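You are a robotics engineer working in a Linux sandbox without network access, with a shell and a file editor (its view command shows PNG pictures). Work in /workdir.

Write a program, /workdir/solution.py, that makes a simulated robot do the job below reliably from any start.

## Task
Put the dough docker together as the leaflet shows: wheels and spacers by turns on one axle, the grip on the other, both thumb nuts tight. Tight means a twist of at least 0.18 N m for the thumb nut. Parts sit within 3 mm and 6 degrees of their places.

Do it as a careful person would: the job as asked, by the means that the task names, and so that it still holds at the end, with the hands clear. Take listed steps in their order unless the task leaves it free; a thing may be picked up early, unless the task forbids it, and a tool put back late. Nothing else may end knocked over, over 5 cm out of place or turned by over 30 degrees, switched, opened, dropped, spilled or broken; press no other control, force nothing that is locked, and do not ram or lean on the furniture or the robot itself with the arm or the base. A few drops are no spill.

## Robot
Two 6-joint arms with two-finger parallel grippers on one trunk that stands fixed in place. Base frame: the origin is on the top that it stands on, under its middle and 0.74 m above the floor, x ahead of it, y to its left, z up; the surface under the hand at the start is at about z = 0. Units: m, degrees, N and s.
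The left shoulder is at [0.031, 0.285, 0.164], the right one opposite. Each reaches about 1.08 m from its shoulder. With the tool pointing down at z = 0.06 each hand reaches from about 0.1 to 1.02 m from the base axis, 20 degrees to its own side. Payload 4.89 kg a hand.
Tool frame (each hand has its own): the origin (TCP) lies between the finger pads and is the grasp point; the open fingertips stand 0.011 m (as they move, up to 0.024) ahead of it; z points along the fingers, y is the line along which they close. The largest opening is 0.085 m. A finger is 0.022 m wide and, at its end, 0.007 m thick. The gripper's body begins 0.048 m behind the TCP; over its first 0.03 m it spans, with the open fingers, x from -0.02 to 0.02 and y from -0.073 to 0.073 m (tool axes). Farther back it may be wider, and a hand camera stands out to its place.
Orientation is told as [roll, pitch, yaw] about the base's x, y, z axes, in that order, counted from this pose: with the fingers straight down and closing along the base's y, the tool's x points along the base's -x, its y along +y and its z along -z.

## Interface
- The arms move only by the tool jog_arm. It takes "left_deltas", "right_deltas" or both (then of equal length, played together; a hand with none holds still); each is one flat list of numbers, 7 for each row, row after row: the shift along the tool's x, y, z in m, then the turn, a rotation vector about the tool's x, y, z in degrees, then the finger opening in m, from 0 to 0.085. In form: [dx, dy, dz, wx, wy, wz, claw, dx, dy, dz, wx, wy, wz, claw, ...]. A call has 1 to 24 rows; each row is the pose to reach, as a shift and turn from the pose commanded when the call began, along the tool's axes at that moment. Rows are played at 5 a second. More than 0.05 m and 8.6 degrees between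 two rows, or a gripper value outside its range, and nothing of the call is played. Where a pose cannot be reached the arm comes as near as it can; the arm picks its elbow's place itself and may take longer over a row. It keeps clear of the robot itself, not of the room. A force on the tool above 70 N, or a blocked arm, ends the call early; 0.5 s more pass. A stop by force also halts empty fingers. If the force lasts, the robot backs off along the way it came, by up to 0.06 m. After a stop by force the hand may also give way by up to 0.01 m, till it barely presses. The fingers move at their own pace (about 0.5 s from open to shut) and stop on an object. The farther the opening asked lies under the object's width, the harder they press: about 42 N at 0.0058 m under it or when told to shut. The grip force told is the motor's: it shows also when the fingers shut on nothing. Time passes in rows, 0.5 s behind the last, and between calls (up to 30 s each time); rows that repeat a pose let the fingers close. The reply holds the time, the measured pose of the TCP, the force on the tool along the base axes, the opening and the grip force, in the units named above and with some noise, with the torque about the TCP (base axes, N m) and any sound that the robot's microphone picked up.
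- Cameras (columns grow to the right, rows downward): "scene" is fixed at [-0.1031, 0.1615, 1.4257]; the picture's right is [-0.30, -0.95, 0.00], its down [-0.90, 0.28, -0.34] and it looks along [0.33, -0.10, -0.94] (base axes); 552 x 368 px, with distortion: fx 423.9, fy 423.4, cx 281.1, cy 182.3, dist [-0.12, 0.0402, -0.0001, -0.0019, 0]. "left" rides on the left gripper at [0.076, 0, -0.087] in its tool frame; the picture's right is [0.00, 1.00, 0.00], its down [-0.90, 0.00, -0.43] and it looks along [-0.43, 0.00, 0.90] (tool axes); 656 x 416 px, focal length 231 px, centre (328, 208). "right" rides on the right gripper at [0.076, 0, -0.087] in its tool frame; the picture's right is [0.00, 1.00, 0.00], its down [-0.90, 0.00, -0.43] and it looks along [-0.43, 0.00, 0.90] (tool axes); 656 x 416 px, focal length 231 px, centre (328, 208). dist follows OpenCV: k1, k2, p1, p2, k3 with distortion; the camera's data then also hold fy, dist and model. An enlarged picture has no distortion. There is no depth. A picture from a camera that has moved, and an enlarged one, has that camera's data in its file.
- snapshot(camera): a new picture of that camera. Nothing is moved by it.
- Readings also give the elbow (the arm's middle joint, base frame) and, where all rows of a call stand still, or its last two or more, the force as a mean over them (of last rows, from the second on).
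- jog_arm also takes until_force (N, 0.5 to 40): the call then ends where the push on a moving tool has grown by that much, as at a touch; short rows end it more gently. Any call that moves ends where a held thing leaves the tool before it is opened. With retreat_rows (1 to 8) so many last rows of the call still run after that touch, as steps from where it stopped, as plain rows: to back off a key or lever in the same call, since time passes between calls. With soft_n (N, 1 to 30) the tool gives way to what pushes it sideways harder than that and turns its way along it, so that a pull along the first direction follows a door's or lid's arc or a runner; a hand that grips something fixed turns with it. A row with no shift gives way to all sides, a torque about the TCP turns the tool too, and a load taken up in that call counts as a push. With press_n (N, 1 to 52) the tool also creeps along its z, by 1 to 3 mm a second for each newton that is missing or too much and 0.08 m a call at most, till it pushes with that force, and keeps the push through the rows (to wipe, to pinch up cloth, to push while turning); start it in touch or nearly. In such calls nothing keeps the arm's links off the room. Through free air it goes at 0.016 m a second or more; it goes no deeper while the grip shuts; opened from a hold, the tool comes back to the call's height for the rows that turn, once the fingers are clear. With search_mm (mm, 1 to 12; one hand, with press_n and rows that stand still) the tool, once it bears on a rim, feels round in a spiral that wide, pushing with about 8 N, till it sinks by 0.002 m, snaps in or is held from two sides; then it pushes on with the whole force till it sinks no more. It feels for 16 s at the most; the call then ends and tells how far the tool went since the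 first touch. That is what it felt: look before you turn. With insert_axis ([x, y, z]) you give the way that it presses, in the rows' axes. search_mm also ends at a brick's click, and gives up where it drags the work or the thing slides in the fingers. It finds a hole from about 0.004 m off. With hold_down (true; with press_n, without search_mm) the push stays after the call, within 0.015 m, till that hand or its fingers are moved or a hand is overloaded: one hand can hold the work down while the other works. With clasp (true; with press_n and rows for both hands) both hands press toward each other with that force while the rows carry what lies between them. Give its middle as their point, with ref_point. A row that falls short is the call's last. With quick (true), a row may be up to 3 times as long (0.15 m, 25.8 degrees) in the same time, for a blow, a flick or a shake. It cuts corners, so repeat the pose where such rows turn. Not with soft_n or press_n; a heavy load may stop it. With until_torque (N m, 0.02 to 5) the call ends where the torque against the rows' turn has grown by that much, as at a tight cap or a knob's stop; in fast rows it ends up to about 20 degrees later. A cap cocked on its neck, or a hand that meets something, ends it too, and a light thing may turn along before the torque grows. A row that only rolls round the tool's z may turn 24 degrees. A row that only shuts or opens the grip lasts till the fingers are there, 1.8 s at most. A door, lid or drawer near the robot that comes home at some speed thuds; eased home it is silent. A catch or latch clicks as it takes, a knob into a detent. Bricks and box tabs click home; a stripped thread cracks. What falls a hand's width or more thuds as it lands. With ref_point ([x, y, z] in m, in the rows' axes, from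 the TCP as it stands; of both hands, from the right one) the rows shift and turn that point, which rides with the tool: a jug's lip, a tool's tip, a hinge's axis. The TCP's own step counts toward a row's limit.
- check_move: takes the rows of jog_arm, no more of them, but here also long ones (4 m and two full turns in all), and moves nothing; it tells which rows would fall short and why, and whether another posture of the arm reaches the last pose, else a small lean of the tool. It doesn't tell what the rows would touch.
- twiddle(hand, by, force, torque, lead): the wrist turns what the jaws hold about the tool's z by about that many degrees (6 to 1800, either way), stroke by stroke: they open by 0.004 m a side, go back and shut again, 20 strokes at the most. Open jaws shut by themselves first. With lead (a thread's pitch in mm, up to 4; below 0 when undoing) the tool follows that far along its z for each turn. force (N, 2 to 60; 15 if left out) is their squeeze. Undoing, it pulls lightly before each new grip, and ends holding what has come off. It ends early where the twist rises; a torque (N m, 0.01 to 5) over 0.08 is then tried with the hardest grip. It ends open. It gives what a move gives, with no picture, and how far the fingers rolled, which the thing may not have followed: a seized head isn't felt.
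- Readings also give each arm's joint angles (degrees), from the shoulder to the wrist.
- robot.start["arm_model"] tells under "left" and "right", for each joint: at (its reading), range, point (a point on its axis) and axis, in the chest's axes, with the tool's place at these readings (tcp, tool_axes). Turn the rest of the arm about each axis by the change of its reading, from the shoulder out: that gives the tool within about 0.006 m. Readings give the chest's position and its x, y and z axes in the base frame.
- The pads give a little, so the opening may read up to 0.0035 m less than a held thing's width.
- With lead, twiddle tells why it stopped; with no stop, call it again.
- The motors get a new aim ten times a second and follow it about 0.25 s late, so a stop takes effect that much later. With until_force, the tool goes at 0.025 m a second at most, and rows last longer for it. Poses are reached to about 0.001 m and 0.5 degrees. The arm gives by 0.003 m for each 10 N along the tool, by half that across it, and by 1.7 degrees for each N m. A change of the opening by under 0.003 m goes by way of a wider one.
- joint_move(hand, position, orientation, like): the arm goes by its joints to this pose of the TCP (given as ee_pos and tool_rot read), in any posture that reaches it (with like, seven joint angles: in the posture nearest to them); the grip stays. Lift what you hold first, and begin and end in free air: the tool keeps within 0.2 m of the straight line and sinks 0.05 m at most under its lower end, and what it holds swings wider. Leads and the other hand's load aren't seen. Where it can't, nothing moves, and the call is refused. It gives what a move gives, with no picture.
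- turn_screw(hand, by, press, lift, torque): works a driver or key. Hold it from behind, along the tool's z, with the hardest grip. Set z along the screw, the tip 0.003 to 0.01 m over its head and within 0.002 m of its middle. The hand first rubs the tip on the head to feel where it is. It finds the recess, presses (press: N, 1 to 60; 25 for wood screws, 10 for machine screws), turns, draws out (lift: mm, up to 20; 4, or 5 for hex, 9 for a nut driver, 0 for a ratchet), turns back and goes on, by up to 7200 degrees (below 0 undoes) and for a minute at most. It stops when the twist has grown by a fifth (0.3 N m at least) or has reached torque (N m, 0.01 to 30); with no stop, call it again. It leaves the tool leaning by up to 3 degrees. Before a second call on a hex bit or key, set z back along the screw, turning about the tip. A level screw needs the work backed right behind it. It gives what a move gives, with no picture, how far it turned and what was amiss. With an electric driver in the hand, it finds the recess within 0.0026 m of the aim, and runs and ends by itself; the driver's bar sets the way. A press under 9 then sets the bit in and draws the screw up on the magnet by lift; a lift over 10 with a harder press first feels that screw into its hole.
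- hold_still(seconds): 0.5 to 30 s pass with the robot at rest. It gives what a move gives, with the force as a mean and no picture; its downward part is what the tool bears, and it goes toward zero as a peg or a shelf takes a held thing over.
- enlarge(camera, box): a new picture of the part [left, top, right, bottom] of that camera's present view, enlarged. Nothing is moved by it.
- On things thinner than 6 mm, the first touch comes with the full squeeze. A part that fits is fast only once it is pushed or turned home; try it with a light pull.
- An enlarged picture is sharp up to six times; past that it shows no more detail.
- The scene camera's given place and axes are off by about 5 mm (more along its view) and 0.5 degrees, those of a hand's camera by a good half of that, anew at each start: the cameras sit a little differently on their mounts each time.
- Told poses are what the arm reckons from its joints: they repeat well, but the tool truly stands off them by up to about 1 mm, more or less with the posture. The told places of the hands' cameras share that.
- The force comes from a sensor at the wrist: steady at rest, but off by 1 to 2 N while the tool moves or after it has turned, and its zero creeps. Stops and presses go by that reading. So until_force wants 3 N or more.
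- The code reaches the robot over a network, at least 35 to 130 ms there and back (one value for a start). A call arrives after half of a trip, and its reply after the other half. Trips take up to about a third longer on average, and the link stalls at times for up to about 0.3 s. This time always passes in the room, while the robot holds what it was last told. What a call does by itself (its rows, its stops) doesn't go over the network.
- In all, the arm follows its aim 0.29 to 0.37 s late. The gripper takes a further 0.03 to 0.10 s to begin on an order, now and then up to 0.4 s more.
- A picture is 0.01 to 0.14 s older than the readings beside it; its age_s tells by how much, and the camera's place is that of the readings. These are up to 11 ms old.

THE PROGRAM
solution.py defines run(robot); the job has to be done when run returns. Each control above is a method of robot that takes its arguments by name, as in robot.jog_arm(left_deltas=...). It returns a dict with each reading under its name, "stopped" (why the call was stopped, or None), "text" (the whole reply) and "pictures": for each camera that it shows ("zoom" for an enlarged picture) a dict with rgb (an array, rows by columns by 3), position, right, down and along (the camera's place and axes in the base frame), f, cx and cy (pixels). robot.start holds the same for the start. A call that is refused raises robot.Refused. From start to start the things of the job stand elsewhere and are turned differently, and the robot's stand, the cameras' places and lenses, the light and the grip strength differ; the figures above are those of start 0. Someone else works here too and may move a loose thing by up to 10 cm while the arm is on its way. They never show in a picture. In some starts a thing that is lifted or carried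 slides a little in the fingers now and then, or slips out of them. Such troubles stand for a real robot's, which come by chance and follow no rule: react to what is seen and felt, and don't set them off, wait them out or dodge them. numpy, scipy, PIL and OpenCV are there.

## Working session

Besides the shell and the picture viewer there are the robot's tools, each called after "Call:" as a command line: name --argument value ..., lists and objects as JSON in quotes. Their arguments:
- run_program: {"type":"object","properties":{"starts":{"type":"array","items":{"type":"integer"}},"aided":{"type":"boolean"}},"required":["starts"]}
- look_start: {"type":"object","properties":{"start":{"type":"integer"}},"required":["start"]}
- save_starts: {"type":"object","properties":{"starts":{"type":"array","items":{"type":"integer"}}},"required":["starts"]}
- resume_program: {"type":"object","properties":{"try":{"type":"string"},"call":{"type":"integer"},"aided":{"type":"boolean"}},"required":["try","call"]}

Start 0 reads:
clock: 0.0
left_ee_pos: [0.5309, 0.1825, 0.2585]
left_tool_rot: [0.0, 0.0, 0.0]
left_ft_force: [0.0, 0.0, 0.0]
left_ft_torque: [0.0, 0.0, 0.0]
left_opening: 0.0852
left_grasp_force: 0.1
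left_joint angles: [12.1, 3.8, 0.0, 99.1, 102.9, 90.1, 12.1]
left_elbow: [0.0859, 0.4071, 0.5881]
right_ee_pos: [0.6387, -0.3181, 0.3101]
right_tool_rot: [0.0, 0.0, 0.1]
right_ft_force: [0.0, 0.0, 0.0]
right_ft_torque: [0.0, 0.0, 0.0]
right_opening: 0.0852
right_grasp_force: 0.0
right_joint angles: [-3.2, 11.0, 0.0, 83.3, 94.2, 90.0, -3.3]
right_elbow: [0.141, -0.4181, 0.5811]
chest position: [-0.0001, -0.0, 0.1639]
chest axes: [[1.0, 0.0004, 0.0], [-0.0004, 1.0, 0.0], [0.0, 0.0, 1.0]]
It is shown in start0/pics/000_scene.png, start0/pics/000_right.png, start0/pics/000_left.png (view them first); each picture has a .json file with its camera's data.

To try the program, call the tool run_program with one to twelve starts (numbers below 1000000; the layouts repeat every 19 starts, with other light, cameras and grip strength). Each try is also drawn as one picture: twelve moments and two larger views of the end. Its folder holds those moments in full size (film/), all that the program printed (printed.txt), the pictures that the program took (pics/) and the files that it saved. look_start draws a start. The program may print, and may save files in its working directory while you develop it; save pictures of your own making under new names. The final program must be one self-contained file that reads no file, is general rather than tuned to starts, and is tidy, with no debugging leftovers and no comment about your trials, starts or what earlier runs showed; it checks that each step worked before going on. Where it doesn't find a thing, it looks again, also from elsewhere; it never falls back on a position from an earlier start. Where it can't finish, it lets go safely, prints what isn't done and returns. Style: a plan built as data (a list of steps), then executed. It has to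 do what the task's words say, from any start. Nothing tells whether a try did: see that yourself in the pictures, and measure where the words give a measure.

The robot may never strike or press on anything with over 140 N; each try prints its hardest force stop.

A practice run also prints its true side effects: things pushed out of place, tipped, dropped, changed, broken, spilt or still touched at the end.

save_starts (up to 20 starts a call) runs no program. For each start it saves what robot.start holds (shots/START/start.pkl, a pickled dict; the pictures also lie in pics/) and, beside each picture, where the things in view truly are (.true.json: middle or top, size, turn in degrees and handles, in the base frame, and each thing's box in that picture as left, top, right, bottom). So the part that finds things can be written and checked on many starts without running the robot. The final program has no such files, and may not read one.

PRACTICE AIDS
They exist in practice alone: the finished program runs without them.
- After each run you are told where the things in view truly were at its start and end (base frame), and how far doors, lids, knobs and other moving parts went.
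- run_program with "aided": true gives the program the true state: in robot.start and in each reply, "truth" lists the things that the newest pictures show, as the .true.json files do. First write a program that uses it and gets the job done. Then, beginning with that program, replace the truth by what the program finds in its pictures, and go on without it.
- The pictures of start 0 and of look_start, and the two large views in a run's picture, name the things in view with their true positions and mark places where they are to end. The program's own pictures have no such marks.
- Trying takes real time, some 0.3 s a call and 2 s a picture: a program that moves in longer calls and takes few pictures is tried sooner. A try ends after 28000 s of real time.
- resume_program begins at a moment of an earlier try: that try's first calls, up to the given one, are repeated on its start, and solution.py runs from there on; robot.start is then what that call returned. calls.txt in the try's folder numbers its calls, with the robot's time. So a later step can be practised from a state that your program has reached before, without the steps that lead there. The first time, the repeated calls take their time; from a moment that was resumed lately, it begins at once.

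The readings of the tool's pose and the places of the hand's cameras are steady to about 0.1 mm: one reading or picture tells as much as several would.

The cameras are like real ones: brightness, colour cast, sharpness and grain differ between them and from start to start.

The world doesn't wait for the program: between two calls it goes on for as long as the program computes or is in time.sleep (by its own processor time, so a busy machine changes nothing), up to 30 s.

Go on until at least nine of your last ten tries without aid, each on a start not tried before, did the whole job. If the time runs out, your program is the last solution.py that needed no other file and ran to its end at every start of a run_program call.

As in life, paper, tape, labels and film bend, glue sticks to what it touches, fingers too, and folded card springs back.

```bash
cd /workdir; ls -laR . | head -50; cat start0/pics/*.json; nproc; free -g; python3 -V; pip list 2>/dev/null
```

```text
.:
total 16
drwxr-xr-x  4 agent agent 4096 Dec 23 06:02 .
drwxr-xr-x 22 root  root  4096 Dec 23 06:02 ..
drwxr-xr-x  2 agent agent 4096 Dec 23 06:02 pics
drwxr-xr-x  3 agent agent 4096 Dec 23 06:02 start0

./pics:
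total 8
drwxr-xr-x 2 agent agent 4096 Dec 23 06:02 .
drwxr-xr-x 4 agent agent 4096 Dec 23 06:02 ..

./start0:
total 12
drwxr-xr-x 3 agent agent 4096 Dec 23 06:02 .
drwxr-xr-x 4 agent agent 4096 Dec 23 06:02 ..
drwxr-xr-x 2 agent agent 4096 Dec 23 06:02 pics

./start0/pics:
total 1000
drwxr-xr-x 2 agent agent   4096 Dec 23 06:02 .
drwxr-xr-x 3 agent agent   4096 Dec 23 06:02 ..
-rw-r--r-- 1 agent agent    193 Jan  1  1970 000_left.json
-rw-r--r-- 1 agent agent 320704 Jan  1  1970 000_left.png
-rw-r--r-- 1 agent agent    198 Jan  1  1970 000_right.json
-rw-r--r-- 1 agent agent 349773 Jan  1  1970 000_right.png
-rw-r--r-- 1 agent agent    277 Jan  1  1970 000_scene.json
-rw-r--r-- 1 agent agent 325692 Jan  1  1970 000_scene.png
{"position": [0.4545, 0.1804, 0.3444], "right": [-0.0003, 1.0, -0.0003], "down": [0.9028, 0.0004, 0.43], "along": [0.43, -0.0001, -0.9028], "f": 231.3, "cx": 328.0, "cy": 208.0, "age_s": 0.023}{"position": [0.5619, -0.3184, 0.3981], "right": [-0.0004, 1.0, -0.0011], "down": [0.9031, 0.0009, 0.4295], "along": [0.4295, -0.0008, -0.9031], "f": 231.3, "cx": 328.0, "cy": 208.0, "age_s": 0.046}{"position": [-0.1031, 0.1615, 1.4257], "right": [-0.2974, -0.9547, 0.0], "down": [-0.8966, 0.2793, -0.3435], "along": [0.328, -0.1022, -0.9391], "f": 423.9, "cx": 281.1, "cy": 182.3, "fy": 423.4, "dist": [-0.12, 0.0402, -0.0001, -0.0019, 0], "model": "radial", "age_s": 0.046}2
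               total        used        free      shared  buff/cache   available
Mem:               3           0           3           0           0           3
Swap:              0           0           0
Python 3.13.15
```

View /workdir/start0/pics/000_scene.png

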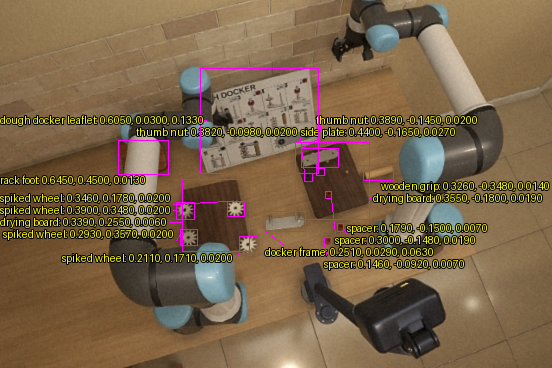

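View /workdir/start0/pics/000_right.png

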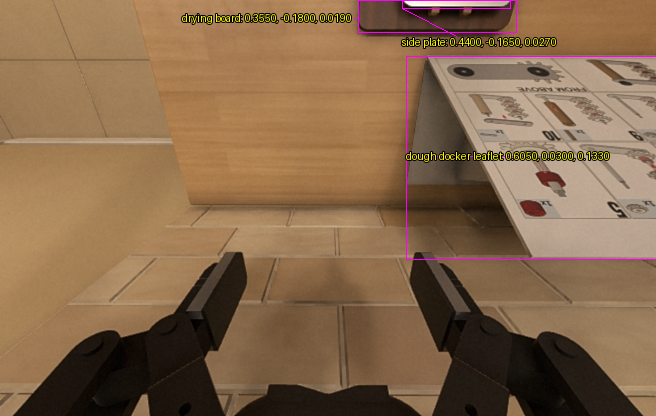

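View /workdir/start0/pics/000_left.png

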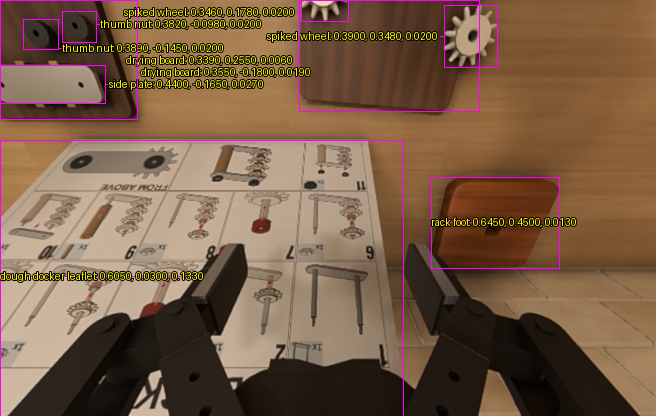

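Call:
save_starts --starts '[0,1,2,3,4,5,6,7,8,9,10,11,12,13,14,15,16,17,18]'

```text
shots/0: start.pkl, pics/000_scene.true.json, pics/000_right.true.json, pics/000_left.true.json
shots/1: start.pkl, pics/000_scene.true.json, pics/000_right.true.json, pics/000_left.true.json
shots/2: start.pkl, pics/000_scene.true.json, pics/000_right.true.json, pics/000_left.true.json
shots/3: start.pkl, pics/000_scene.true.json, pics/000_right.true.json, pics/000_left.true.json
shots/4: start.pkl, pics/000_scene.true.json, pics/000_right.true.json, pics/000_left.true.json
shots/5: start.pkl, pics/000_scene.true.json, pics/000_right.true.json, pics/000_left.true.json
shots/6: start.pkl, pics/000_scene.true.json, pics/000_right.true.json, pics/000_left.true.json
shots/7: start.pkl, pics/000_scene.true.json, pics/000_right.true.json, pics/000_left.true.json
shots/8: start.pkl, pics/000_scene.true.json, pics/000_right.true.json, pics/000_left.true.json
shots/9: start.pkl, pics/000_scene.true.json, pics/000_right.true.json, pics/000_left.true.json
shots/10: start.pkl, pics/000_scene.true.json, pics/000_right.true.json, pics/000_left.true.json
shots/11: start.pkl, pics/000_scene.true.json, pics/000_right.true.json, pics/000_left.true.json
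shots/12: start.pkl, pics/000_scene.true.json, pics/000_right.true.json, pics/000_left.true.json
shots/13: start.pkl, pics/000_scene.true.json, pics/000_right.true.json, pics/000_left.true.json
shots/14: start.pkl, pics/000_scene.true.json, pics/000_right.true.json, pics/000_left.true.json
shots/15: start.pkl, pics/000_scene.true.json, pics/000_right.true.json, pics/000_left.true.json
shots/16: start.pkl, pics/000_scene.true.json, pics/000_right.true.json, pics/000_left.true.json
shots/17: start.pkl, pics/000_scene.true.json, pics/000_right.true.json, pics/000_left.true.json
shots/18: start.pkl, pics/000_scene.true.json, pics/000_right.true.json, pics/000_left.true.json
```

Call:
look_start --start 1

```text
clock: 0.0
left_ee_pos: [0.5653, 0.195, 0.2966]
left_tool_rot: [0.0, 0.0, 0.0]
left_ft_force: [0.0, 0.0, 0.0]
left_ft_torque: [0.0, 0.0, 0.0]
left_opening: 0.0853
left_grasp_force: 0.2
left_joint angles: [10.0, 6.5, 0.0, 90.6, 97.0, 90.0, 10.0]
left_elbow: [0.1059, 0.405, 0.586]
right_ee_pos: [0.5114, -0.2306, 0.2712]
right_tool_rot: [0.0, 0.0, 0.0]
right_ft_force: [0.0, 0.0, 0.0]
right_ft_torque: [0.0, 0.0, 0.0]
right_opening: 0.0853
right_grasp_force: 0.1
right_joint angles: [6.9, -1.9, 0.0, 103.0, 101.1, 90.0, 6.9]
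right_elbow: [0.046, -0.415, 0.5889]
chest position: [0.0001, 0.0, 0.164]
chest axes: [[1.0, 0.0, 0.0], [0.0, 1.0, 0.0], [0.0, 0.0, 1.0]]
pictures: runs/002_start1/pics/000_scene.png, runs/002_start1/pics/000_right.png, runs/002_start1/pics/000_left.png
```

```bash
cd /workdir; cat shots/0/pics/000_scene.true.json; echo; cat shots/0/pics/000_left.true.json | head -c 600; python3 -c "
import pickle
s=pickle.load(open('shots/0/start.pkl','rb'))
for k,v in s.items():
    if k=='pictures':
        for c,p in v.items(): print(c,{a:(b if a!='rgb' else b.shape) for a,b in p.items()})
    else: print(k,v)
"; python3 -c "
import numpy, scipy, cv2, PIL; print(numpy.__version__, scipy.__version__, cv2.__version__, PIL.__version__)
import matplotlib"
```

```text
{"time_s": 0.0, "things": [{"name": "docker frame", "centre": [0.251, 0.029, 0.063], "size": [0.136, 0.04, 0.125], "yaw": -100.0, "tilt": 0, "foot_top_z": [0.0, 0.125], "box": [265, 211, 305, 231]}, {"name": "spiked wheel", "centre": [0.293, 0.357, 0.02], "size": [0.059, 0.059, 0.016], "yaw": 64.0, "tilt": 0, "foot_top_z": [0.012, 0.028], "box": [180, 229, 197, 245]}, {"name": "spacer", "centre": [0.179, -0.15, 0.007], "size": [0.022, 0.021, 0.013], "yaw": -137.0, "tilt": 0, "foot_top_z": [0.0, 0.013], "box": [337, 223, 343, 231]}, {"name": "spiked wheel", "centre": [0.211, 0.171, 0.02], "size": [0.059, 0.059, 0.016], "yaw": 73.0, "tilt": 0, "foot_top_z": [0.012, 0.028], "box": [239, 236, 257, 253]}, {"name": "spacer", "centre": [0.3, -0.148, 0.019], "size": [0.022, 0.021, 0.013], "yaw": 77.0, "tilt": 0, "foot_top_z": [0.012, 0.025], "box": [325, 191, 331, 198]}, {"name": "spiked wheel", "centre": [0.39, 0.348, 0.02], "size": [0.059, 0.059, 0.016], "yaw": -158.0, "tilt": 0, "foot_top_z": [0.012, 0.028], "box": [176, 202, 194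, 219]}, {"name": "spacer", "centre": [0.146, -0.092, 0.007], "size": [0.022, 0.021, 0.013], "yaw": 116.0, "tilt": 0, "foot_top_z": [0.0, 0.013], "box": [324, 237, 331, 245]}, {"name": "spiked wheel", "centre": [0.346, 0.178, 0.02], "size": [0.059, 0.059, 0.016], "yaw": 6.0, "tilt": 0, "foot_top_z": [0.012, 0.028], "box": [227, 201, 244, 216]}, {"name": "wooden grip", "centre": [0.326, -0.348, 0.014], "size": [0.03, 0.029, 0.103], "yaw": -1.0, "tilt": 90, "foot_top_z": [-0.006, 0.035], "box": [363, 165, 393, 180]}, {"name": "side plate", "centre": [0.44, -0.165, 0.027], "size": [0.136, 0.04, 0.005], "yaw": -90.0, "tilt": 0, "foot_top_z": [0.024, 0.029], "box": [301, 148, 338, 167]}, {"name": "thumb nut", "centre": [0.382, -0.098, 0.02], "size": [0.027, 0.027, 0.016], "yaw": -129.0, "tilt": 0, "foot_top_z": [0.012, 0.028], "box": [304, 173, 312, 181]}, {"name": "thumb nut", "centre": [0.389, -0.145, 0.02], "size": [0.027, 0.027, 0.016], "yaw": -78.0, "tilt": 0, "foot_top_z": [0.012, 0.028], "box": [316, 168, 324, 175]}, {"name": "dough docker leaflet", "centre": [0.605, 0.03, 0.133], "size": [0.42, 0.193, 0.265], "yaw": -90.0, "tilt": 0, "foot_top_z": [0.0, 0.265], "box": [200, 68, 318, 173]}, {"name": "drying board", "centre": [0.339, 0.255, 0.006], "size": [0.2, 0.25, 0.012], "yaw": -94.0, "tilt": 0, "foot_top_z": [0.0, 0.012], "box": [182, 179, 249, 251]}, {"name": "rack foot", "centre": [0.645, 0.45, 0.013], "size": [0.16, 0.16, 0.026], "yaw": -90.0, "tilt": 0, "foot_top_z": [0.0, 0.026], "box": [118, 140, 168, 174]}, {"name": "drying board", "centre": [0.355, -0.18, 0.019], "size": [0.2, 0.25, 0.037], "yaw": -90.0, "tilt": 0, "foot_top_z": [0.0, 0.037], "box": [295, 142, 369, 219]}]}
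{"time_s": 0.0, "things": [{"name": "docker frame", "centre": [0.251, 0.029, 0.063], "size": [0.136, 0.04, 0.125], "yaw": -100.0, "tilt": 0, "foot_top_z": [0.0, 0.125]}, {"name": "spiked wheel", "centre": [0.293, 0.357, 0.02], "size": [0.059, 0.059, 0.016], "yaw": 64.0, "tilt": 0, "foot_top_z": [0.012, 0.028]}, {"name": "spacer", "centre": [0.179, -0.15, 0.007], "size": [0.022, 0.021, 0.013], "yaw": -137.0, "tilt": 0, "foot_top_z": [0.0, 0.013]}, {"name": "spiked wheel", "centre": [0.211, 0.171, 0.02], "size": [0.059, 0.059, 0.016], "yaw": 73.0, "tilt": 0, "foot_top_z": [0.012, 0.028]}, {"namestopped None
text clock: 0.0
left_ee_pos: [0.5309, 0.1825, 0.2585]
left_tool_rot: [0.0, 0.0, 0.0]
left_ft_force: [0.0, 0.0, 0.0]
left_ft_torque: [0.0, 0.0, 0.0]
left_opening: 0.0852
left_grasp_force: 0.1
left_joint angles: [12.1, 3.8, 0.0, 99.1, 102.9, 90.1, 12.1]
left_elbow: [0.0859, 0.4071, 0.5881]
right_ee_pos: [0.6387, -0.3181, 0.3101]
right_tool_rot: [0.0, 0.0, 0.1]
right_ft_force: [0.0, 0.0, 0.0]
right_ft_torque: [0.0, 0.0, 0.0]
right_opening: 0.0852
right_grasp_force: 0.0
right_joint angles: [-3.2, 11.0, 0.0, 83.3, 94.2, 90.0, -3.3]
right_elbow: [0.141, -0.4181, 0.5811]
chest position: [-0.0001, -0.0, 0.1639]
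chest axes: [[1.0, 0.0004, 0.0], [-0.0004, 1.0, 0.0], [0.0, 0.0, 1.0]]
clock 0.0
left_ee_pos [0.5309, 0.1825, 0.2585]
left_tool_rot [0.0, 0.0, 0.0]
left_ft_force [0.0, 0.0, 0.0]
left_ft_torque [0.0, 0.0, 0.0]
left_opening 0.0852
left_grasp_force 0.1
left_joint angles [12.1, 3.8, 0.0, 99.1, 102.9, 90.1, 12.1]
left_elbow [0.0859, 0.4071, 0.5881]
right_ee_pos [0.6387, -0.3181, 0.3101]
right_tool_rot [0.0, 0.0, 0.1]
right_ft_force [0.0, 0.0, 0.0]
right_ft_torque [0.0, 0.0, 0.0]
right_opening 0.0852
right_grasp_force 0.0
right_joint angles [-3.2, 11.0, 0.0, 83.3, 94.2, 90.0, -3.3]
right_elbow [0.141, -0.4181, 0.5811]
chest position [-0.0001, -0.0, 0.1639]
chest axes [[1.0, 0.0004, 0.0], [-0.0004, 1.0, 0.0], [0.0, 0.0, 1.0]]
scene {'position': array([-0.1031,  0.1615,  1.4257]), 'right': array([-0.2974, -0.9547,  0.    ]), 'down': array([-0.8966,  0.2793, -0.3435]), 'along': array([ 0.328 , -0.1022, -0.9391]), 'f': 423.9, 'cx': 281.1, 'cy': 182.3, 'fy': 423.4, 'dist': array([-1.20e-01,  4.02e-02, -1.00e-04, -1.90e-03,  0.00e+00]), 'model': 'radial', 'age_s': 0.046, 'rgb': (368, 552, 3)}
right {'position': array([ 0.5619, -0.3184,  0.3981]), 'right': array([-4.0e-04,  1.0e+00, -1.1e-03]), 'down': array([9.031e-01, 9.000e-04, 4.295e-01]), 'along': array([ 4.295e-01, -8.000e-04, -9.031e-01]), 'f': 231.3, 'cx': 328.0, 'cy': 208.0, 'age_s': 0.046, 'rgb': (416, 656, 3)}
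left {'position': array([0.4545, 0.1804, 0.3444]), 'right': array([-3.e-04,  1.e+00, -3.e-04]), 'down': array([9.028e-01, 4.000e-04, 4.300e-01]), 'along': array([ 4.300e-01, -1.000e-04, -9.028e-01]), 'f': 231.3, 'cx': 328.0, 'cy': 208.0, 'age_s': 0.023, 'rgb': (416, 656, 3)}
arm_model {'left': {'at': [12.1, 3.76, 0.0, 99.13, 102.93, 90.05, 12.11], 'range': [[-170.0, 170.0], [-95.0, 112.0], [0.0, 0.0], [2.0, 164.0], [-66.0, 273.0], [-170.0, 170.0], [-175.0, 175.0]], 'point': [[0.06, 0.42, 0.0], [0.0311, 0.2851, 0.0], [0.0311, 0.2851, 0.0], [0.0858, 0.4073, 0.4241], [0.4594, 0.3272, 0.3367], [0.4328, 0.2031, 0.3367], [0.5307, 0.1822, 0.2367]], 'axis': [[0.0, 0.0, -1.0], [0.2096, 0.9778, 0.0], [0.0, 0.0, 0.0], [0.2096, 0.9778, 0.0], [-0.2096, -0.9778, 0.0], [0.9778, -0.2096, 0.0006], [-0.0008, -0.0008, 1.0]], 'slides': [False, False, False, False, False, False, False], 'tcp': [0.5308, 0.1823, 0.0947], 'tool_axes': [[-1.0, -0.0002, -0.0008], [-0.0002, 1.0, 0.0008], [0.0008, 0.0008, -1.0]]}, 'right': {'at': [-3.23, 10.98, 0.0, 83.25, 94.23, 90.01, -3.26], 'range': [[-170.0, 170.0], [-95.0, 112.0], [0.0, 0.0], [2.0, 164.0], [-66.0, 273.0], [-170.0, 170.0], [-175.0, 175.0]], 'point': [[0.06, -0.42, 0.0], [0.0678, -0.2822, 0.0], [0.0678, -0.2822, 0.0], [0.1412, -0.4176, 0.4173], [0.5315, -0.4396, 0.3883], [0.5387, -0.3128, 0.3883], [0.6385, -0.3184, 0.2883]], 'axis': [[0.0, 0.0, 1.0], [0.0563, 0.9984, 0.0], [0.0, 0.0, 0.0], [0.0563, 0.9984, 0.0], [-0.0563, -0.9984, 0.0], [-0.9984, 0.0563, 0.0], [0.0, -0.0002, -1.0]], 'slides': [False, False, False, False, False, False, False], 'tcp': [0.6385, -0.3184, 0.1463], 'tool_axes': [[-1.0, -0.0006, 0.0], [-0.0006, 1.0, -0.0002], [0.0, -0.0002, -1.0]]}}
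2.3.5 1.16.1 4.12.0 12.3.0Traceback (most recent call last):
  File "<string>", line 3, in <module>
    import matplotlib
ModuleNotFoundError: No module named 'matplotlib'
```

View /workdir/runs/002_start1/pics/000_scene.png

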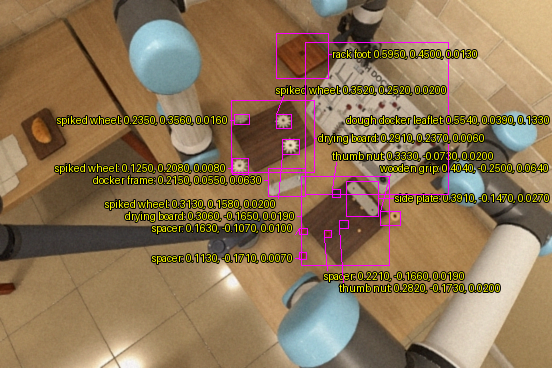

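```bash
cd /workdir; cat > tab.py <<'E'
import json,pickle,numpy as np
for s in range(19):
    t=json.load(open(f'shots/{s}/pics/000_scene.true.json'))['things']
    st=pickle.load(open(f'shots/{s}/start.pkl','rb'))
    print('==',s, 'L',st['left_ee_pos'],'R',st['right_ee_pos'],'cam',st['pictures']['scene']['position'],st['pictures']['scene']['f'],st['pictures']['left']['f'])
    for x in sorted(t,key=lambda x:x['name']):
        extra={k:v for k,v in x.items() if k not in('name','centre','size','yaw','tilt','foot_top_z','box')}
        print('  %-22s'%x['name'],x['centre'],x['size'],'yaw',x['yaw'],'tilt',x['tilt'],x['foot_top_z'],'' if 'box' in x else 'nobox',extra or '')
E
python3 tab.py | head -180
```

```text
== 0 L [0.5309, 0.1825, 0.2585] R [0.6387, -0.3181, 0.3101] cam [-0.1031  0.1615  1.4257] 423.9 231.3
  docker frame           [0.251, 0.029, 0.063] [0.136, 0.04, 0.125] yaw -100.0 tilt 0 [0.0, 0.125]  
  dough docker leaflet   [0.605, 0.03, 0.133] [0.42, 0.193, 0.265] yaw -90.0 tilt 0 [0.0, 0.265]  
  drying board           [0.339, 0.255, 0.006] [0.2, 0.25, 0.012] yaw -94.0 tilt 0 [0.0, 0.012]  
  drying board           [0.355, -0.18, 0.019] [0.2, 0.25, 0.037] yaw -90.0 tilt 0 [0.0, 0.037]  
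  rack foot              [0.645, 0.45, 0.013] [0.16, 0.16, 0.026] yaw -90.0 tilt 0 [0.0, 0.026]  
  side plate             [0.44, -0.165, 0.027] [0.136, 0.04, 0.005] yaw -90.0 tilt 0 [0.024, 0.029]  
  spacer                 [0.179, -0.15, 0.007] [0.022, 0.021, 0.013] yaw -137.0 tilt 0 [0.0, 0.013]  
  spacer                 [0.3, -0.148, 0.019] [0.022, 0.021, 0.013] yaw 77.0 tilt 0 [0.012, 0.025]  
  spacer                 [0.146, -0.092, 0.007] [0.022, 0.021, 0.013] yaw 116.0 tilt 0 [0.0, 0.013]  
  spiked wheel           [0.293, 0.357, 0.02] [0.059, 0.059, 0.016] yaw 64.0 tilt 0 [0.012, 0.028]  
  spiked wheel           [0.211, 0.171, 0.02] [0.059, 0.059, 0.016] yaw 73.0 tilt 0 [0.012, 0.028]  
  spiked wheel           [0.39, 0.348, 0.02] [0.059, 0.059, 0.016] yaw -158.0 tilt 0 [0.012, 0.028]  
  spiked wheel           [0.346, 0.178, 0.02] [0.059, 0.059, 0.016] yaw 6.0 tilt 0 [0.012, 0.028]  
  thumb nut              [0.382, -0.098, 0.02] [0.027, 0.027, 0.016] yaw -129.0 tilt 0 [0.012, 0.028]  
  thumb nut              [0.389, -0.145, 0.02] [0.027, 0.027, 0.016] yaw -78.0 tilt 0 [0.012, 0.028]  
  wooden grip            [0.326, -0.348, 0.014] [0.03, 0.029, 0.103] yaw -1.0 tilt 90 [-0.006, 0.035]  
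== 1 L [0.5653, 0.195, 0.2966] R [0.5114, -0.2306, 0.2712] cam [ 0.0238 -0.1618  1.0169] 302.2 231.3
  docker frame           [0.215, 0.055, 0.063] [0.136, 0.04, 0.125] yaw 164.0 tilt 0 [0.0, 0.125]  
  dough docker leaflet   [0.554, 0.039, 0.133] [0.42, 0.193, 0.265] yaw -88.0 tilt 0 [0.0, 0.265]  
  drying board           [0.306, -0.165, 0.019] [0.2, 0.25, 0.037] yaw -88.0 tilt 0 [0.0, 0.037]  
  drying board           [0.291, 0.237, 0.006] [0.2, 0.25, 0.012] yaw -99.0 tilt 0 [0.0, 0.012]  
  rack foot              [0.595, 0.45, 0.013] [0.16, 0.16, 0.026] yaw -90.0 tilt 0 [0.0, 0.026]  
  side plate             [0.391, -0.147, 0.027] [0.136, 0.04, 0.005] yaw -88.0 tilt 0 [0.024, 0.029]  
  spacer                 [0.163, -0.107, 0.01] [0.022, 0.021, 0.013] yaw -64.0 tilt 90 [-0.004, 0.025]  
  spacer                 [0.221, -0.166, 0.019] [0.022, 0.021, 0.013] yaw -88.0 tilt 0 [0.012, 0.025]  
  spacer                 [0.113, -0.171, 0.007] [0.022, 0.021, 0.013] yaw 168.0 tilt 0 [0.0, 0.013]  
  spiked wheel           [0.235, 0.356, 0.016] [0.059, 0.059, 0.016] yaw 176.0 tilt 30 [-0.007, 0.039]  
  spiked wheel           [0.125, 0.208, 0.008] [0.059, 0.059, 0.016] yaw 49.0 tilt 0 [0.0, 0.016]  
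  spiked wheel           [0.352, 0.252, 0.02] [0.059, 0.059, 0.016] yaw 114.0 tilt 0 [0.012, 0.028]  
  spiked wheel           [0.313, 0.158, 0.02] [0.059, 0.059, 0.016] yaw -123.0 tilt 0 [0.012, 0.028]  
  thumb nut              [0.333, -0.073, 0.02] [0.027, 0.027, 0.016] yaw 83.0 tilt 0 [0.012, 0.028]  
  thumb nut              [0.282, -0.173, 0.02] [0.027, 0.027, 0.016] yaw 8.0 tilt 0 [0.012, 0.028]  
  wooden grip            [0.404, -0.25, 0.064] [0.03, 0.029, 0.103] yaw 17.0 tilt 0 [0.012, 0.115]  
== 2 L [0.4817, 0.2878, 0.3218] R [0.5488, -0.1158, 0.2895] cam [-0.0518 -0.0722  1.0101] 333.7 231.3
  docker frame           [0.095, 0.123, 0.063] [0.136, 0.04, 0.125] yaw -94.0 tilt 0 [0.0, 0.125]  
  dough docker leaflet   [0.557, 0.106, 0.133] [0.42, 0.193, 0.265] yaw -92.0 tilt 0 [0.0, 0.265]  
  drying board           [0.305, 0.29, 0.006] [0.2, 0.25, 0.012] yaw -90.0 tilt 0 [0.0, 0.012]  
  drying board           [0.309, -0.147, 0.019] [0.2, 0.25, 0.037] yaw -91.0 tilt 0 [0.0, 0.037]  
  rack foot              [0.595, 0.5, 0.013] [0.16, 0.16, 0.026] yaw -90.0 tilt 0 [0.0, 0.026]  
  side plate             [0.394, -0.134, 0.027] [0.136, 0.04, 0.005] yaw -91.0 tilt 0 [0.024, 0.029]  
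  spacer                 [0.279, 0.111, 0.007] [0.022, 0.021, 0.013] yaw 73.0 tilt 0 [0.0, 0.013]  
  spacer                 [0.255, -0.173, 0.019] [0.022, 0.021, 0.013] yaw -20.0 tilt 0 [0.012, 0.025]  
  spacer                 [0.242, -0.239, 0.019] [0.022, 0.021, 0.013] yaw -1.0 tilt 0 [0.012, 0.025]  
  spiked wheel           [0.167, 0.346, 0.015] [0.059, 0.059, 0.016] yaw 127.0 tilt 25 [-0.01, 0.04]  
  spiked wheel           [0.23, 0.242, 0.02] [0.059, 0.059, 0.016] yaw -79.0 tilt 0 [0.012, 0.028]  
  spiked wheel           [0.347, 0.421, 0.008] [0.059, 0.059, 0.016] yaw -135.0 tilt 0 [0.0, 0.016]  
  spiked wheel           [0.326, 0.219, 0.02] [0.059, 0.059, 0.016] yaw -9.0 tilt 0 [0.012, 0.028]  
  thumb nut              [0.355, 0.005, 0.008] [0.027, 0.027, 0.016] yaw 9.0 tilt 0 [0.0, 0.016]  
  thumb nut              [0.304, -0.156, 0.02] [0.027, 0.027, 0.016] yaw 94.0 tilt 0 [0.012, 0.028]  
  wooden grip            [0.393, -0.236, 0.064] [0.03, 0.029, 0.103] yaw 135.0 tilt 0 [0.012, 0.115]  
== 3 L [0.5615, 0.009, 0.3102] R [0.484, -0.5708, 0.3426] cam [0.0691 0.6139 0.6459] 450.9 231.3
  docker frame           [0.249, -0.041, 0.063] [0.136, 0.04, 0.125] yaw 8.0 tilt 0 [0.0, 0.125]  
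  dough docker leaflet   [0.608, -0.019, 0.133] [0.42, 0.193, 0.265] yaw -89.0 tilt 0 [0.0, 0.265]  
  drying board           [0.356, 0.203, 0.006] [0.2, 0.25, 0.012] yaw -89.0 tilt 0 [0.0, 0.012]  
  drying board           [0.336, -0.226, 0.019] [0.2, 0.25, 0.037] yaw -88.0 tilt 0 [0.0, 0.037]  
  side plate             [0.42, -0.209, 0.027] [0.136, 0.04, 0.005] yaw -88.0 tilt 0 [0.024, 0.029]  
  spacer                 [0.237, -0.15, 0.019] [0.022, 0.021, 0.013] yaw 87.0 tilt 0 [0.012, 0.025]  
  spacer                 [0.276, -0.21, 0.019] [0.022, 0.021, 0.013] yaw 159.0 tilt 0 [0.012, 0.025]  
  spacer                 [0.259, -0.322, 0.019] [0.022, 0.021, 0.013] yaw -139.0 tilt 0 [0.012, 0.025]  
  spiked wheel           [0.279, 0.14, 0.02] [0.059, 0.059, 0.016] yaw -69.0 tilt 0 [0.012, 0.028]  
  spiked wheel           [0.309, 0.04, 0.008] [0.059, 0.059, 0.016] yaw -17.0 tilt 0 [0.0, 0.016]  
  spiked wheel           [0.391, 0.2, 0.02] [0.059, 0.059, 0.016] yaw 131.0 tilt 0 [0.012, 0.028]  
  spiked wheel           [0.432, 0.074, 0.008] [0.059, 0.059, 0.016] yaw -61.0 tilt 0 [0.0, 0.016]  
  thumb nut              [0.352, -0.129, 0.02] [0.027, 0.027, 0.016] yaw -130.0 tilt 0 [0.012, 0.028]  
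  thumb nut              [0.337, -0.209, 0.02] [0.027, 0.027, 0.016] yaw -50.0 tilt 0 [0.012, 0.028]  
  wooden grip            [0.44, -0.308, 0.064] [0.03, 0.029, 0.103] yaw 124.0 tilt 0 [0.012, 0.115]  
== 4 L [0.5613, 0.2311, 0.265] R [0.5064, -0.2395, 0.3376] cam [ 0.1086 -0.0138  1.0432] 441.9 231.3
  docker frame           [0.445, 0.036, 0.063] [0.136, 0.04, 0.125] yaw 95.0 tilt 0 [0.0, 0.125]  
  dough docker leaflet   [0.607, 0.023, 0.133] [0.42, 0.193, 0.265] yaw -88.0 tilt 0 [0.0, 0.265]  
  drying board           [0.345, 0.26, 0.006] [0.2, 0.25, 0.012] yaw -88.0 tilt 0 [0.0, 0.012]  
  drying board           [0.356, -0.168, 0.019] [0.2, 0.25, 0.037] yaw -89.0 tilt 0 [0.0, 0.037]  
  rack foot              [0.645, 0.45, 0.013] [0.16, 0.16, 0.026] yaw -90.0 tilt 0 [0.0, 0.026]  
  side plate             [0.441, -0.152, 0.027] [0.136, 0.04, 0.005] yaw -89.0 tilt 0 [0.024, 0.029]  
  spacer                 [0.348, -0.02, 0.007] [0.022, 0.021, 0.013] yaw -19.0 tilt 0 [0.0, 0.013]  
  spacer                 [0.119, -0.078, 0.007] [0.022, 0.021, 0.013] yaw 180.0 tilt 0 [0.0, 0.013]  
  spacer                 [0.277, -0.246, 0.019] [0.022, 0.021, 0.013] yaw 9.0 tilt 0 [0.012, 0.025]  
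  spiked wheel           [0.206, 0.348, 0.016] [0.059, 0.059, 0.016] yaw 10.0 tilt 27 [-0.006, 0.038]  
  spiked wheel           [0.271, 0.26, 0.02] [0.059, 0.059, 0.016] yaw -120.0 tilt 0 [0.012, 0.028]  
  spiked wheel           [0.335, 0.384, 0.011] [0.059, 0.059, 0.016] yaw 80.0 tilt 8 [-0.002, 0.023]  
  spiked wheel           [0.399, 0.234, 0.02] [0.059, 0.059, 0.016] yaw 135.0 tilt 0 [0.012, 0.028]  
  thumb nut              [0.297, -0.09, 0.02] [0.027, 0.027, 0.016] yaw -6.0 tilt 0 [0.012, 0.028]  
  thumb nut              [0.35, -0.127, 0.02] [0.027, 0.027, 0.016] yaw -114.0 tilt 0 [0.012, 0.028]  
  wooden grip            [0.357, -0.223, 0.064] [0.03, 0.029, 0.103] yaw -89.0 tilt 0 [0.012, 0.115]  
== 5 L [0.5424, 0.1444, 0.3514] R [0.5516, -0.2913, 0.2868] cam [-0.0961  0.0024  0.8403] 246.9 231.3
  docker frame           [0.316, 0.039, 0.063] [0.136, 0.04, 0.125] yaw -66.0 tilt 0 [0.0, 0.125]  
  dough docker leaflet   [0.497, 0.021, 0.133] [0.42, 0.193, 0.265] yaw -90.0 tilt 0 [0.0, 0.265]  
  drying board           [0.248, -0.188, 0.019] [0.2, 0.25, 0.037] yaw -92.0 tilt 0 [0.0, 0.037]  
  side plate             [0.333, -0.176, 0.027] [0.136, 0.04, 0.005] yaw -92.0 tilt 0 [0.024, 0.029]  
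  spacer                 [0.165, 0.023, 0.007] [0.022, 0.021, 0.013] yaw 85.0 tilt 0 [0.0, 0.013]  
  spacer                 [0.128, -0.091, 0.018] [0.022, 0.021, 0.013] yaw -3.0 tilt 3 [0.011, 0.026]  
  spacer                 [0.093, -0.226, 0.007] [0.022, 0.021, 0.013] yaw -162.0 tilt 180 [0.0, 0.013]  
  spiked wheel           [0.096, 0.259, 0.008] [0.059, 0.059, 0.016] yaw 12.0 tilt 0 [0.0, 0.016]  
  spiked wheel           [0.18, 0.192, 0.02] [0.059, 0.059, 0.016] yaw -79.0 tilt 0 [0.012, 0.028]  
  spiked wheel           [0.276, 0.327, 0.02] [0.059, 0.059, 0.016] yaw 62.0 tilt 0 [0.012, 0.028]  
  spiked wheel           [0.321, 0.204, 0.02] [0.059, 0.059, 0.016] yaw -72.0 tilt 0 [0.012, 0.028]  
  thumb nut              [0.214, -0.057, 0.008] [0.027, 0.027, 0.016] yaw 26.0 tilt 0 [0.0, 0.016]  
  thumb nut              [0.202, -0.187, 0.02] [0.027, 0.027, 0.016] yaw -77.0 tilt 0 [0.012, 0.028]  
  wooden grip            [0.199, -0.255, 0.064] [0.03, 0.029, 0.103] yaw -11.0 tilt 0 [0.012, 0.115]  
== 6 L [0.5419, 0.1439, 0.3421] R [0.5489, -0.3051, 0.2627] cam [-0.0191  0.0164  1.0568] 381.2 231.3
  docker frame           [0.421, 0.036, 0.063] [0.136, 0.04, 0.125] yaw -143.0 tilt 0 [0.0, 0.125]  
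  dough docker leaflet   [0.605, 0.03, 0.133] [0.42, 0.193, 0.265] yaw -90.0 tilt 0 [0.0, 0.265]  
  drying board           [0.355, -0.18, 0.019] [0.2, 0.25, 0.037] yaw -90.0 tilt 0 [0.0, 0.037]  
  drying board           [0.343, 0.252, 0.006] [0.2, 0.25, 0.012] yaw -93.0 tilt 0 [0.0, 0.012]  
  side plate             [0.44, -0.165, 0.027] [0.136, 0.04, 0.005] yaw -90.0 tilt 0 [0.024, 0.029]  
  spacer                 [0.132, -0.083, 0.007] [0.022, 0.021, 0.013] yaw -118.0 tilt 0 [0.0, 0.013]  
  spacer                 [0.17, -0.03, 0.007] [0.022, 0.021, 0.013] yaw -1.0 tilt 0 [0.0, 0.013]  
  spacer                 [0.208, -0.261, 0.01] [0.022, 0.021, 0.013] yaw 91.0 tilt 90 [-0.004, 0.025]  
  spiked wheel           [0.289, 0.368, 0.015] [0.059, 0.059, 0.016] yaw 59.0 tilt 25 [-0.009, 0.039]  
  spiked wheel           [0.234, 0.216, 0.02] [0.059, 0.059, 0.016] yaw 157.0 tilt 0 [0.012, 0.028]  
  spiked wheel           [0.412, 0.331, 0.02] [0.059, 0.059, 0.016] yaw -167.0 tilt 0 [0.012, 0.028]  
  spiked wheel           [0.411, 0.155, 0.02] [0.059, 0.059, 0.016] yaw 100.0 tilt 0 [0.012, 0.028]  
  thumb nut              [0.332, -0.056, 0.008] [0.027, 0.027, 0.016] yaw -81.0 tilt 0 [0.0, 0.016]  
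  thumb nut              [0.325, -0.137, 0.02] [0.027, 0.027, 0.016] yaw -147.0 tilt 0 [0.012, 0.028]  
  wooden grip            [0.311, -0.248, 0.064] [0.03, 0.029, 0.103] yaw 162.0 tilt 0 [0.012, 0.115]  
== 7 L [0.535, 0.168, 0.308] R [0.4617, -0.3188, 0.3148] cam [ 0.0349 -0.0815  1.0536] 318.8 231.3
  docker frame           [0.198, 0.032, 0.063] [0.136, 0.04, 0.125] yaw 59.0 tilt 0 [0.0, 0.125]  
  dough docker leaflet   [0.555, 0.03, 0.133] [0.42, 0.193, 0.265] yaw -90.0 tilt 0 [0.0, 0.265]  
  drying board           [0.298, -0.198, 0.019] [0.2, 0.25, 0.037] yaw -87.0 tilt 0 [0.0, 0.037]  
  drying board           [0.302, 0.243, 0.006] [0.2, 0.25, 0.012] yaw -97.0 tilt 0 [0.0, 0.012]  
  rack foot              [0.595, 0.45, 0.013] [0.16, 0.16, 0.026] yaw -90.0 tilt 0 [0.0, 0.026]  
  side plate             [0.382, -0.179, 0.027] [0.136, 0.04, 0.005] yaw -87.0 tilt 0 [0.024, 0.029]  
  spacer                 [0.07, -0.03, 0.007] [0.022, 0.021, 0.013] yaw -22.0 tilt 0 [0.0, 0.013]  
  spacer                 [0.07, -0.186, 0.007] [0.022, 0.021, 0.013] yaw -123.0 tilt 0 [0.0, 0.013]  
  spacer                 [0.133, -0.212, 0.007] [0.022, 0.021, 0.013] yaw -128.0 tilt 0 [0.0, 0.013]  
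  spiked wheel           [0.207, 0.247, 0.02] [0.059, 0.059, 0.016] yaw -120.0 tilt 0 [0.012, 0.028]  
  spiked wheel           [0.158, 0.159, 0.016] [0.059, 0.059, 0.016] yaw -99.0 tilt 30 [-0.012, 0.044]  
  spiked wheel           [0.384, 0.281, 0.02] [0.059, 0.059, 0.016] yaw -151.0 tilt 0 [0.012, 0.028]  
  spiked wheel           [0.337, 0.163, 0.02] [0.059, 0.059, 0.016] yaw -110.0 tilt 0 [0.012, 0.028]  
  thumb nut              [0.261, -0.138, 0.02] [0.027, 0.027, 0.016] yaw -73.0 tilt 0 [0.012, 0.028]  
  thumb nut              [0.251, -0.195, 0.02] [0.027, 0.027, 0.016] yaw 41.0 tilt 0 [0.012, 0.028]  
  wooden grip            [0.334, -0.372, 0.014] [0.03, 0.029, 0.103] yaw -171.0 tilt 90 [-0.004, 0.033]  
== 8 L [0.5555, 0.0786, 0.345] R [0.5284, -0.3427, 0.3026] cam [-0.0676  0.0273  1.0591] 320.8 231.3
  docker frame           [0.308, -0.039, 0.063] [0.136, 0.04, 0.125] yaw 0.0 tilt 0 [0.0, 0.125]  
  dough docker leaflet   [0.606, -0.016, 0.133] [0.42, 0.193, 0.265] yaw -90.0 tilt 0 [0.0, 0.265]  
  drying board           [0.361, -0.217, 0.019] [0.2, 0.25, 0.037] yaw -91.0 tilt 0 [0.0, 0.037]  
  drying board           [0.361, 0.179, 0.006] [0.2, 0.25, 0.012] yaw -88.0 tilt 0 [0.0, 0.012]  
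  side plate             [0.446, -0.204, 0.027] [0.136, 0.04, 0.005] yaw -91.0 tilt 0 [0.024, 0.029]  
  spacer                 [0.269, -0.094, 0.01] [0.022, 0.021, 0.013] yaw -12.0 tilt 90 [-0.003, 0.024]  
  spacer                 [0.122, -0.12, 0.007] [0.022, 0.021, 0.013] yaw 122.0 tilt 0 [0.0, 0.013]  
  spiked wheel           [0.305, 0.337, 0.008] [0.059, 0.059, 0.016] yaw 85.0 tilt 0 [0.0, 0.016]  
  spiked wheel           [0.182, 0.199, 0.008] [0.059, 0.059, 0.016] yaw -79.0 tilt 0 [0.0, 0.016]  
  spiked wheel           [0.332, 0.206, 0.02] [0.059, 0.059, 0.016] yaw -88.0 tilt 0 [0.012, 0.028]  
  spiked wheel           [0.339, 0.107, 0.02] [0.059, 0.059, 0.016] yaw 4.0 tilt 0 [0.012, 0.028]  
  thumb nut              [0.358, -0.122, 0.02] [0.027, 0.027, 0.016] yaw -133.0 tilt 0 [0.012, 0.028]  
  thumb nut              [0.333, -0.172, 0.02] [0.027, 0.027, 0.016] yaw -109.0 tilt 0 [0.012, 0.028]  
  wooden grip            [0.36, -0.272, 0.064] [0.03, 0.029, 0.103] yaw -91.0 tilt 0 [0.012, 0.115]  
== 9 L [0.5153, 0.2224, 0.3647] R [0.5663, -0.242, 0.3262] cam [0.003  0.908  0.6362] 397.3 231.3
  docker frame           [0.158, 0.06, 0.063] [0.136, 0.04, 0.125] yaw -14.0 tilt 0 [0.0, 0.125]  
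  dough docker leaflet   [0.606, 0.084, 0.133] [0.42, 0.193, 0.265] yaw -88.0 tilt 0 [0.0, 0.265]  
  drying board           [0.35, -0.131, 0.019] [0.2, 0.25, 0.037] yaw -86.0 tilt 0 [0.0, 0.037]  
  drying board           [0.342, 0.283, 0.006] [0.2, 0.25, 0.012] yaw -100.0 tilt 0 [0.0, 0.012]  
  side plate             [0.434, -0.11, 0.027] [0.136, 0.04, 0.005] yaw -86.0 tilt 0 [0.024, 0.029]  
  spacer                 [0.313, 0.083, 0.007] [0.022, 0.021, 0.013] yaw 124.0 tilt 0 [0.0, 0.013]  
  spacer                 [0.309, 0.026, 0.007] [0.022, 0.021, 0.013] yaw 147.0 tilt 0 [0.0, 0.013]  
  spacer                 [0.246, -0.166, 0.019] [0.022, 0.021, 0.013] yaw -166.0 tilt 0 [0.012, 0.025]  
  spiked wheel           [0.278, 0.422, 0.01] [0.059, 0.059, 0.016] yaw 171.0 tilt 7 [-0.001, 0.022]  
  spiked wheel           [0.271, 0.21, 0.02] [0.059, 0.059, 0.016] yaw 79.0 tilt 0 [0.012, 0.028]  
  spiked wheel           [0.358, 0.39, 0.016] [0.059, 0.059, 0.016] yaw -24.0 tilt 29 [-0.008, 0.041]  
  spiked wheel           [0.379, 0.228, 0.02] [0.059, 0.059, 0.016] yaw -70.0 tilt 0 [0.012, 0.028]  
  thumb nut              [0.355, -0.062, 0.02] [0.027, 0.027, 0.016] yaw -172.0 tilt 0 [0.012, 0.028]  
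  thumb nut              [0.335, -0.125, 0.02] [0.027, 0.027, 0.016] yaw -86.0 tilt 0 [0.012, 0.028]  
  wooden grip            [0.33, -0.18, 0.064] [0.03, 0.029, 0.103] yaw 39.0 tilt 0 [0.012, 0.115]  
== 10 L [0.5269, 0.2816, 0.3476] R [0.4668, -0.0882, 0.3494] cam [ 0.0833 -0.0387  0.9887] 299.4 231.3
  docker frame           [0.194, 0.116, 0.063] [0.136, 0.04, 0.125] yaw -95.0 tilt 0 [0.0, 0.125]  
  dough docker leaflet   [0.605, 0.13, 0.133] [0.42, 0.193, 0.265] yaw -90.0 tilt 0 [0.0, 0.265]  
  drying board           [0.346, -0.091, 0.019] [0.2, 0.25, 0.037] yaw -90.0 tilt 0 [0.0, 0.037]  
  drying board           [0.355, 0.34, 0.006] [0.2, 0.25, 0.012] yaw -90.0 tilt 0 [0.0, 0.012]  
  rack foot              [0.645, 0.55, 0.013] [0.16, 0.16, 0.026] yaw -90.0 tilt 0 [0.0, 0.026]  
  side plate             [0.432, -0.076, 0.027] [0.136, 0.04, 0.005] yaw -90.0 tilt 0 [0.024, 0.029]  
  spacer                 [0.084, 0.067, 0.007] [0.022, 0.021, 0.013] yaw 114.0 tilt 0 [0.0, 0.013]  
  spacer                 [0.302, -0.125, 0.019] [0.022, 0.021, 0.013] yaw -119.0 tilt 0 [0.012, 0.025]  
  spacer                 [0.283, -0.166, 0.019] [0.022, 0.021, 0.013] yaw 16.0 tilt 0 [0.012, 0.025]  
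  spiked wheel           [0.236, 0.4, 0.02] [0.059, 0.059, 0.016] yaw -33.0 tilt 0 [0.012, 0.028]  
  spiked wheel           [0.319, 0.232, 0.016] [0.059, 0.059, 0.016] yaw -64.0 tilt 31 [-0.01, 0.043]  
  spiked wheel           [0.395, 0.401, 0.02] [0.059, 0.059, 0.016] yaw 17.0 tilt 0 [0.012, 0.028]  
  spiked wheel           [0.447, 0.274, 0.02] [0.059, 0.059, 0.016] yaw -119.0 tilt 0 [0.012, 0.028]  
  thumb nut              [0.332, -0.026, 0.02] [0.027, 0.027, 0.016] yaw -90.0 tilt 0 [0.012, 0.028]  
  thumb nut              [0.332, -0.084, 0.02] [0.027, 0.027, 0.016] yaw -90.0 tilt 0 [0.012, 0.028]  
  wooden grip            [0.357, -0.172, 0.064] [0.03, 0.029, 0.103] yaw -127.0 tilt 0 [0.012, 0.115]  
```

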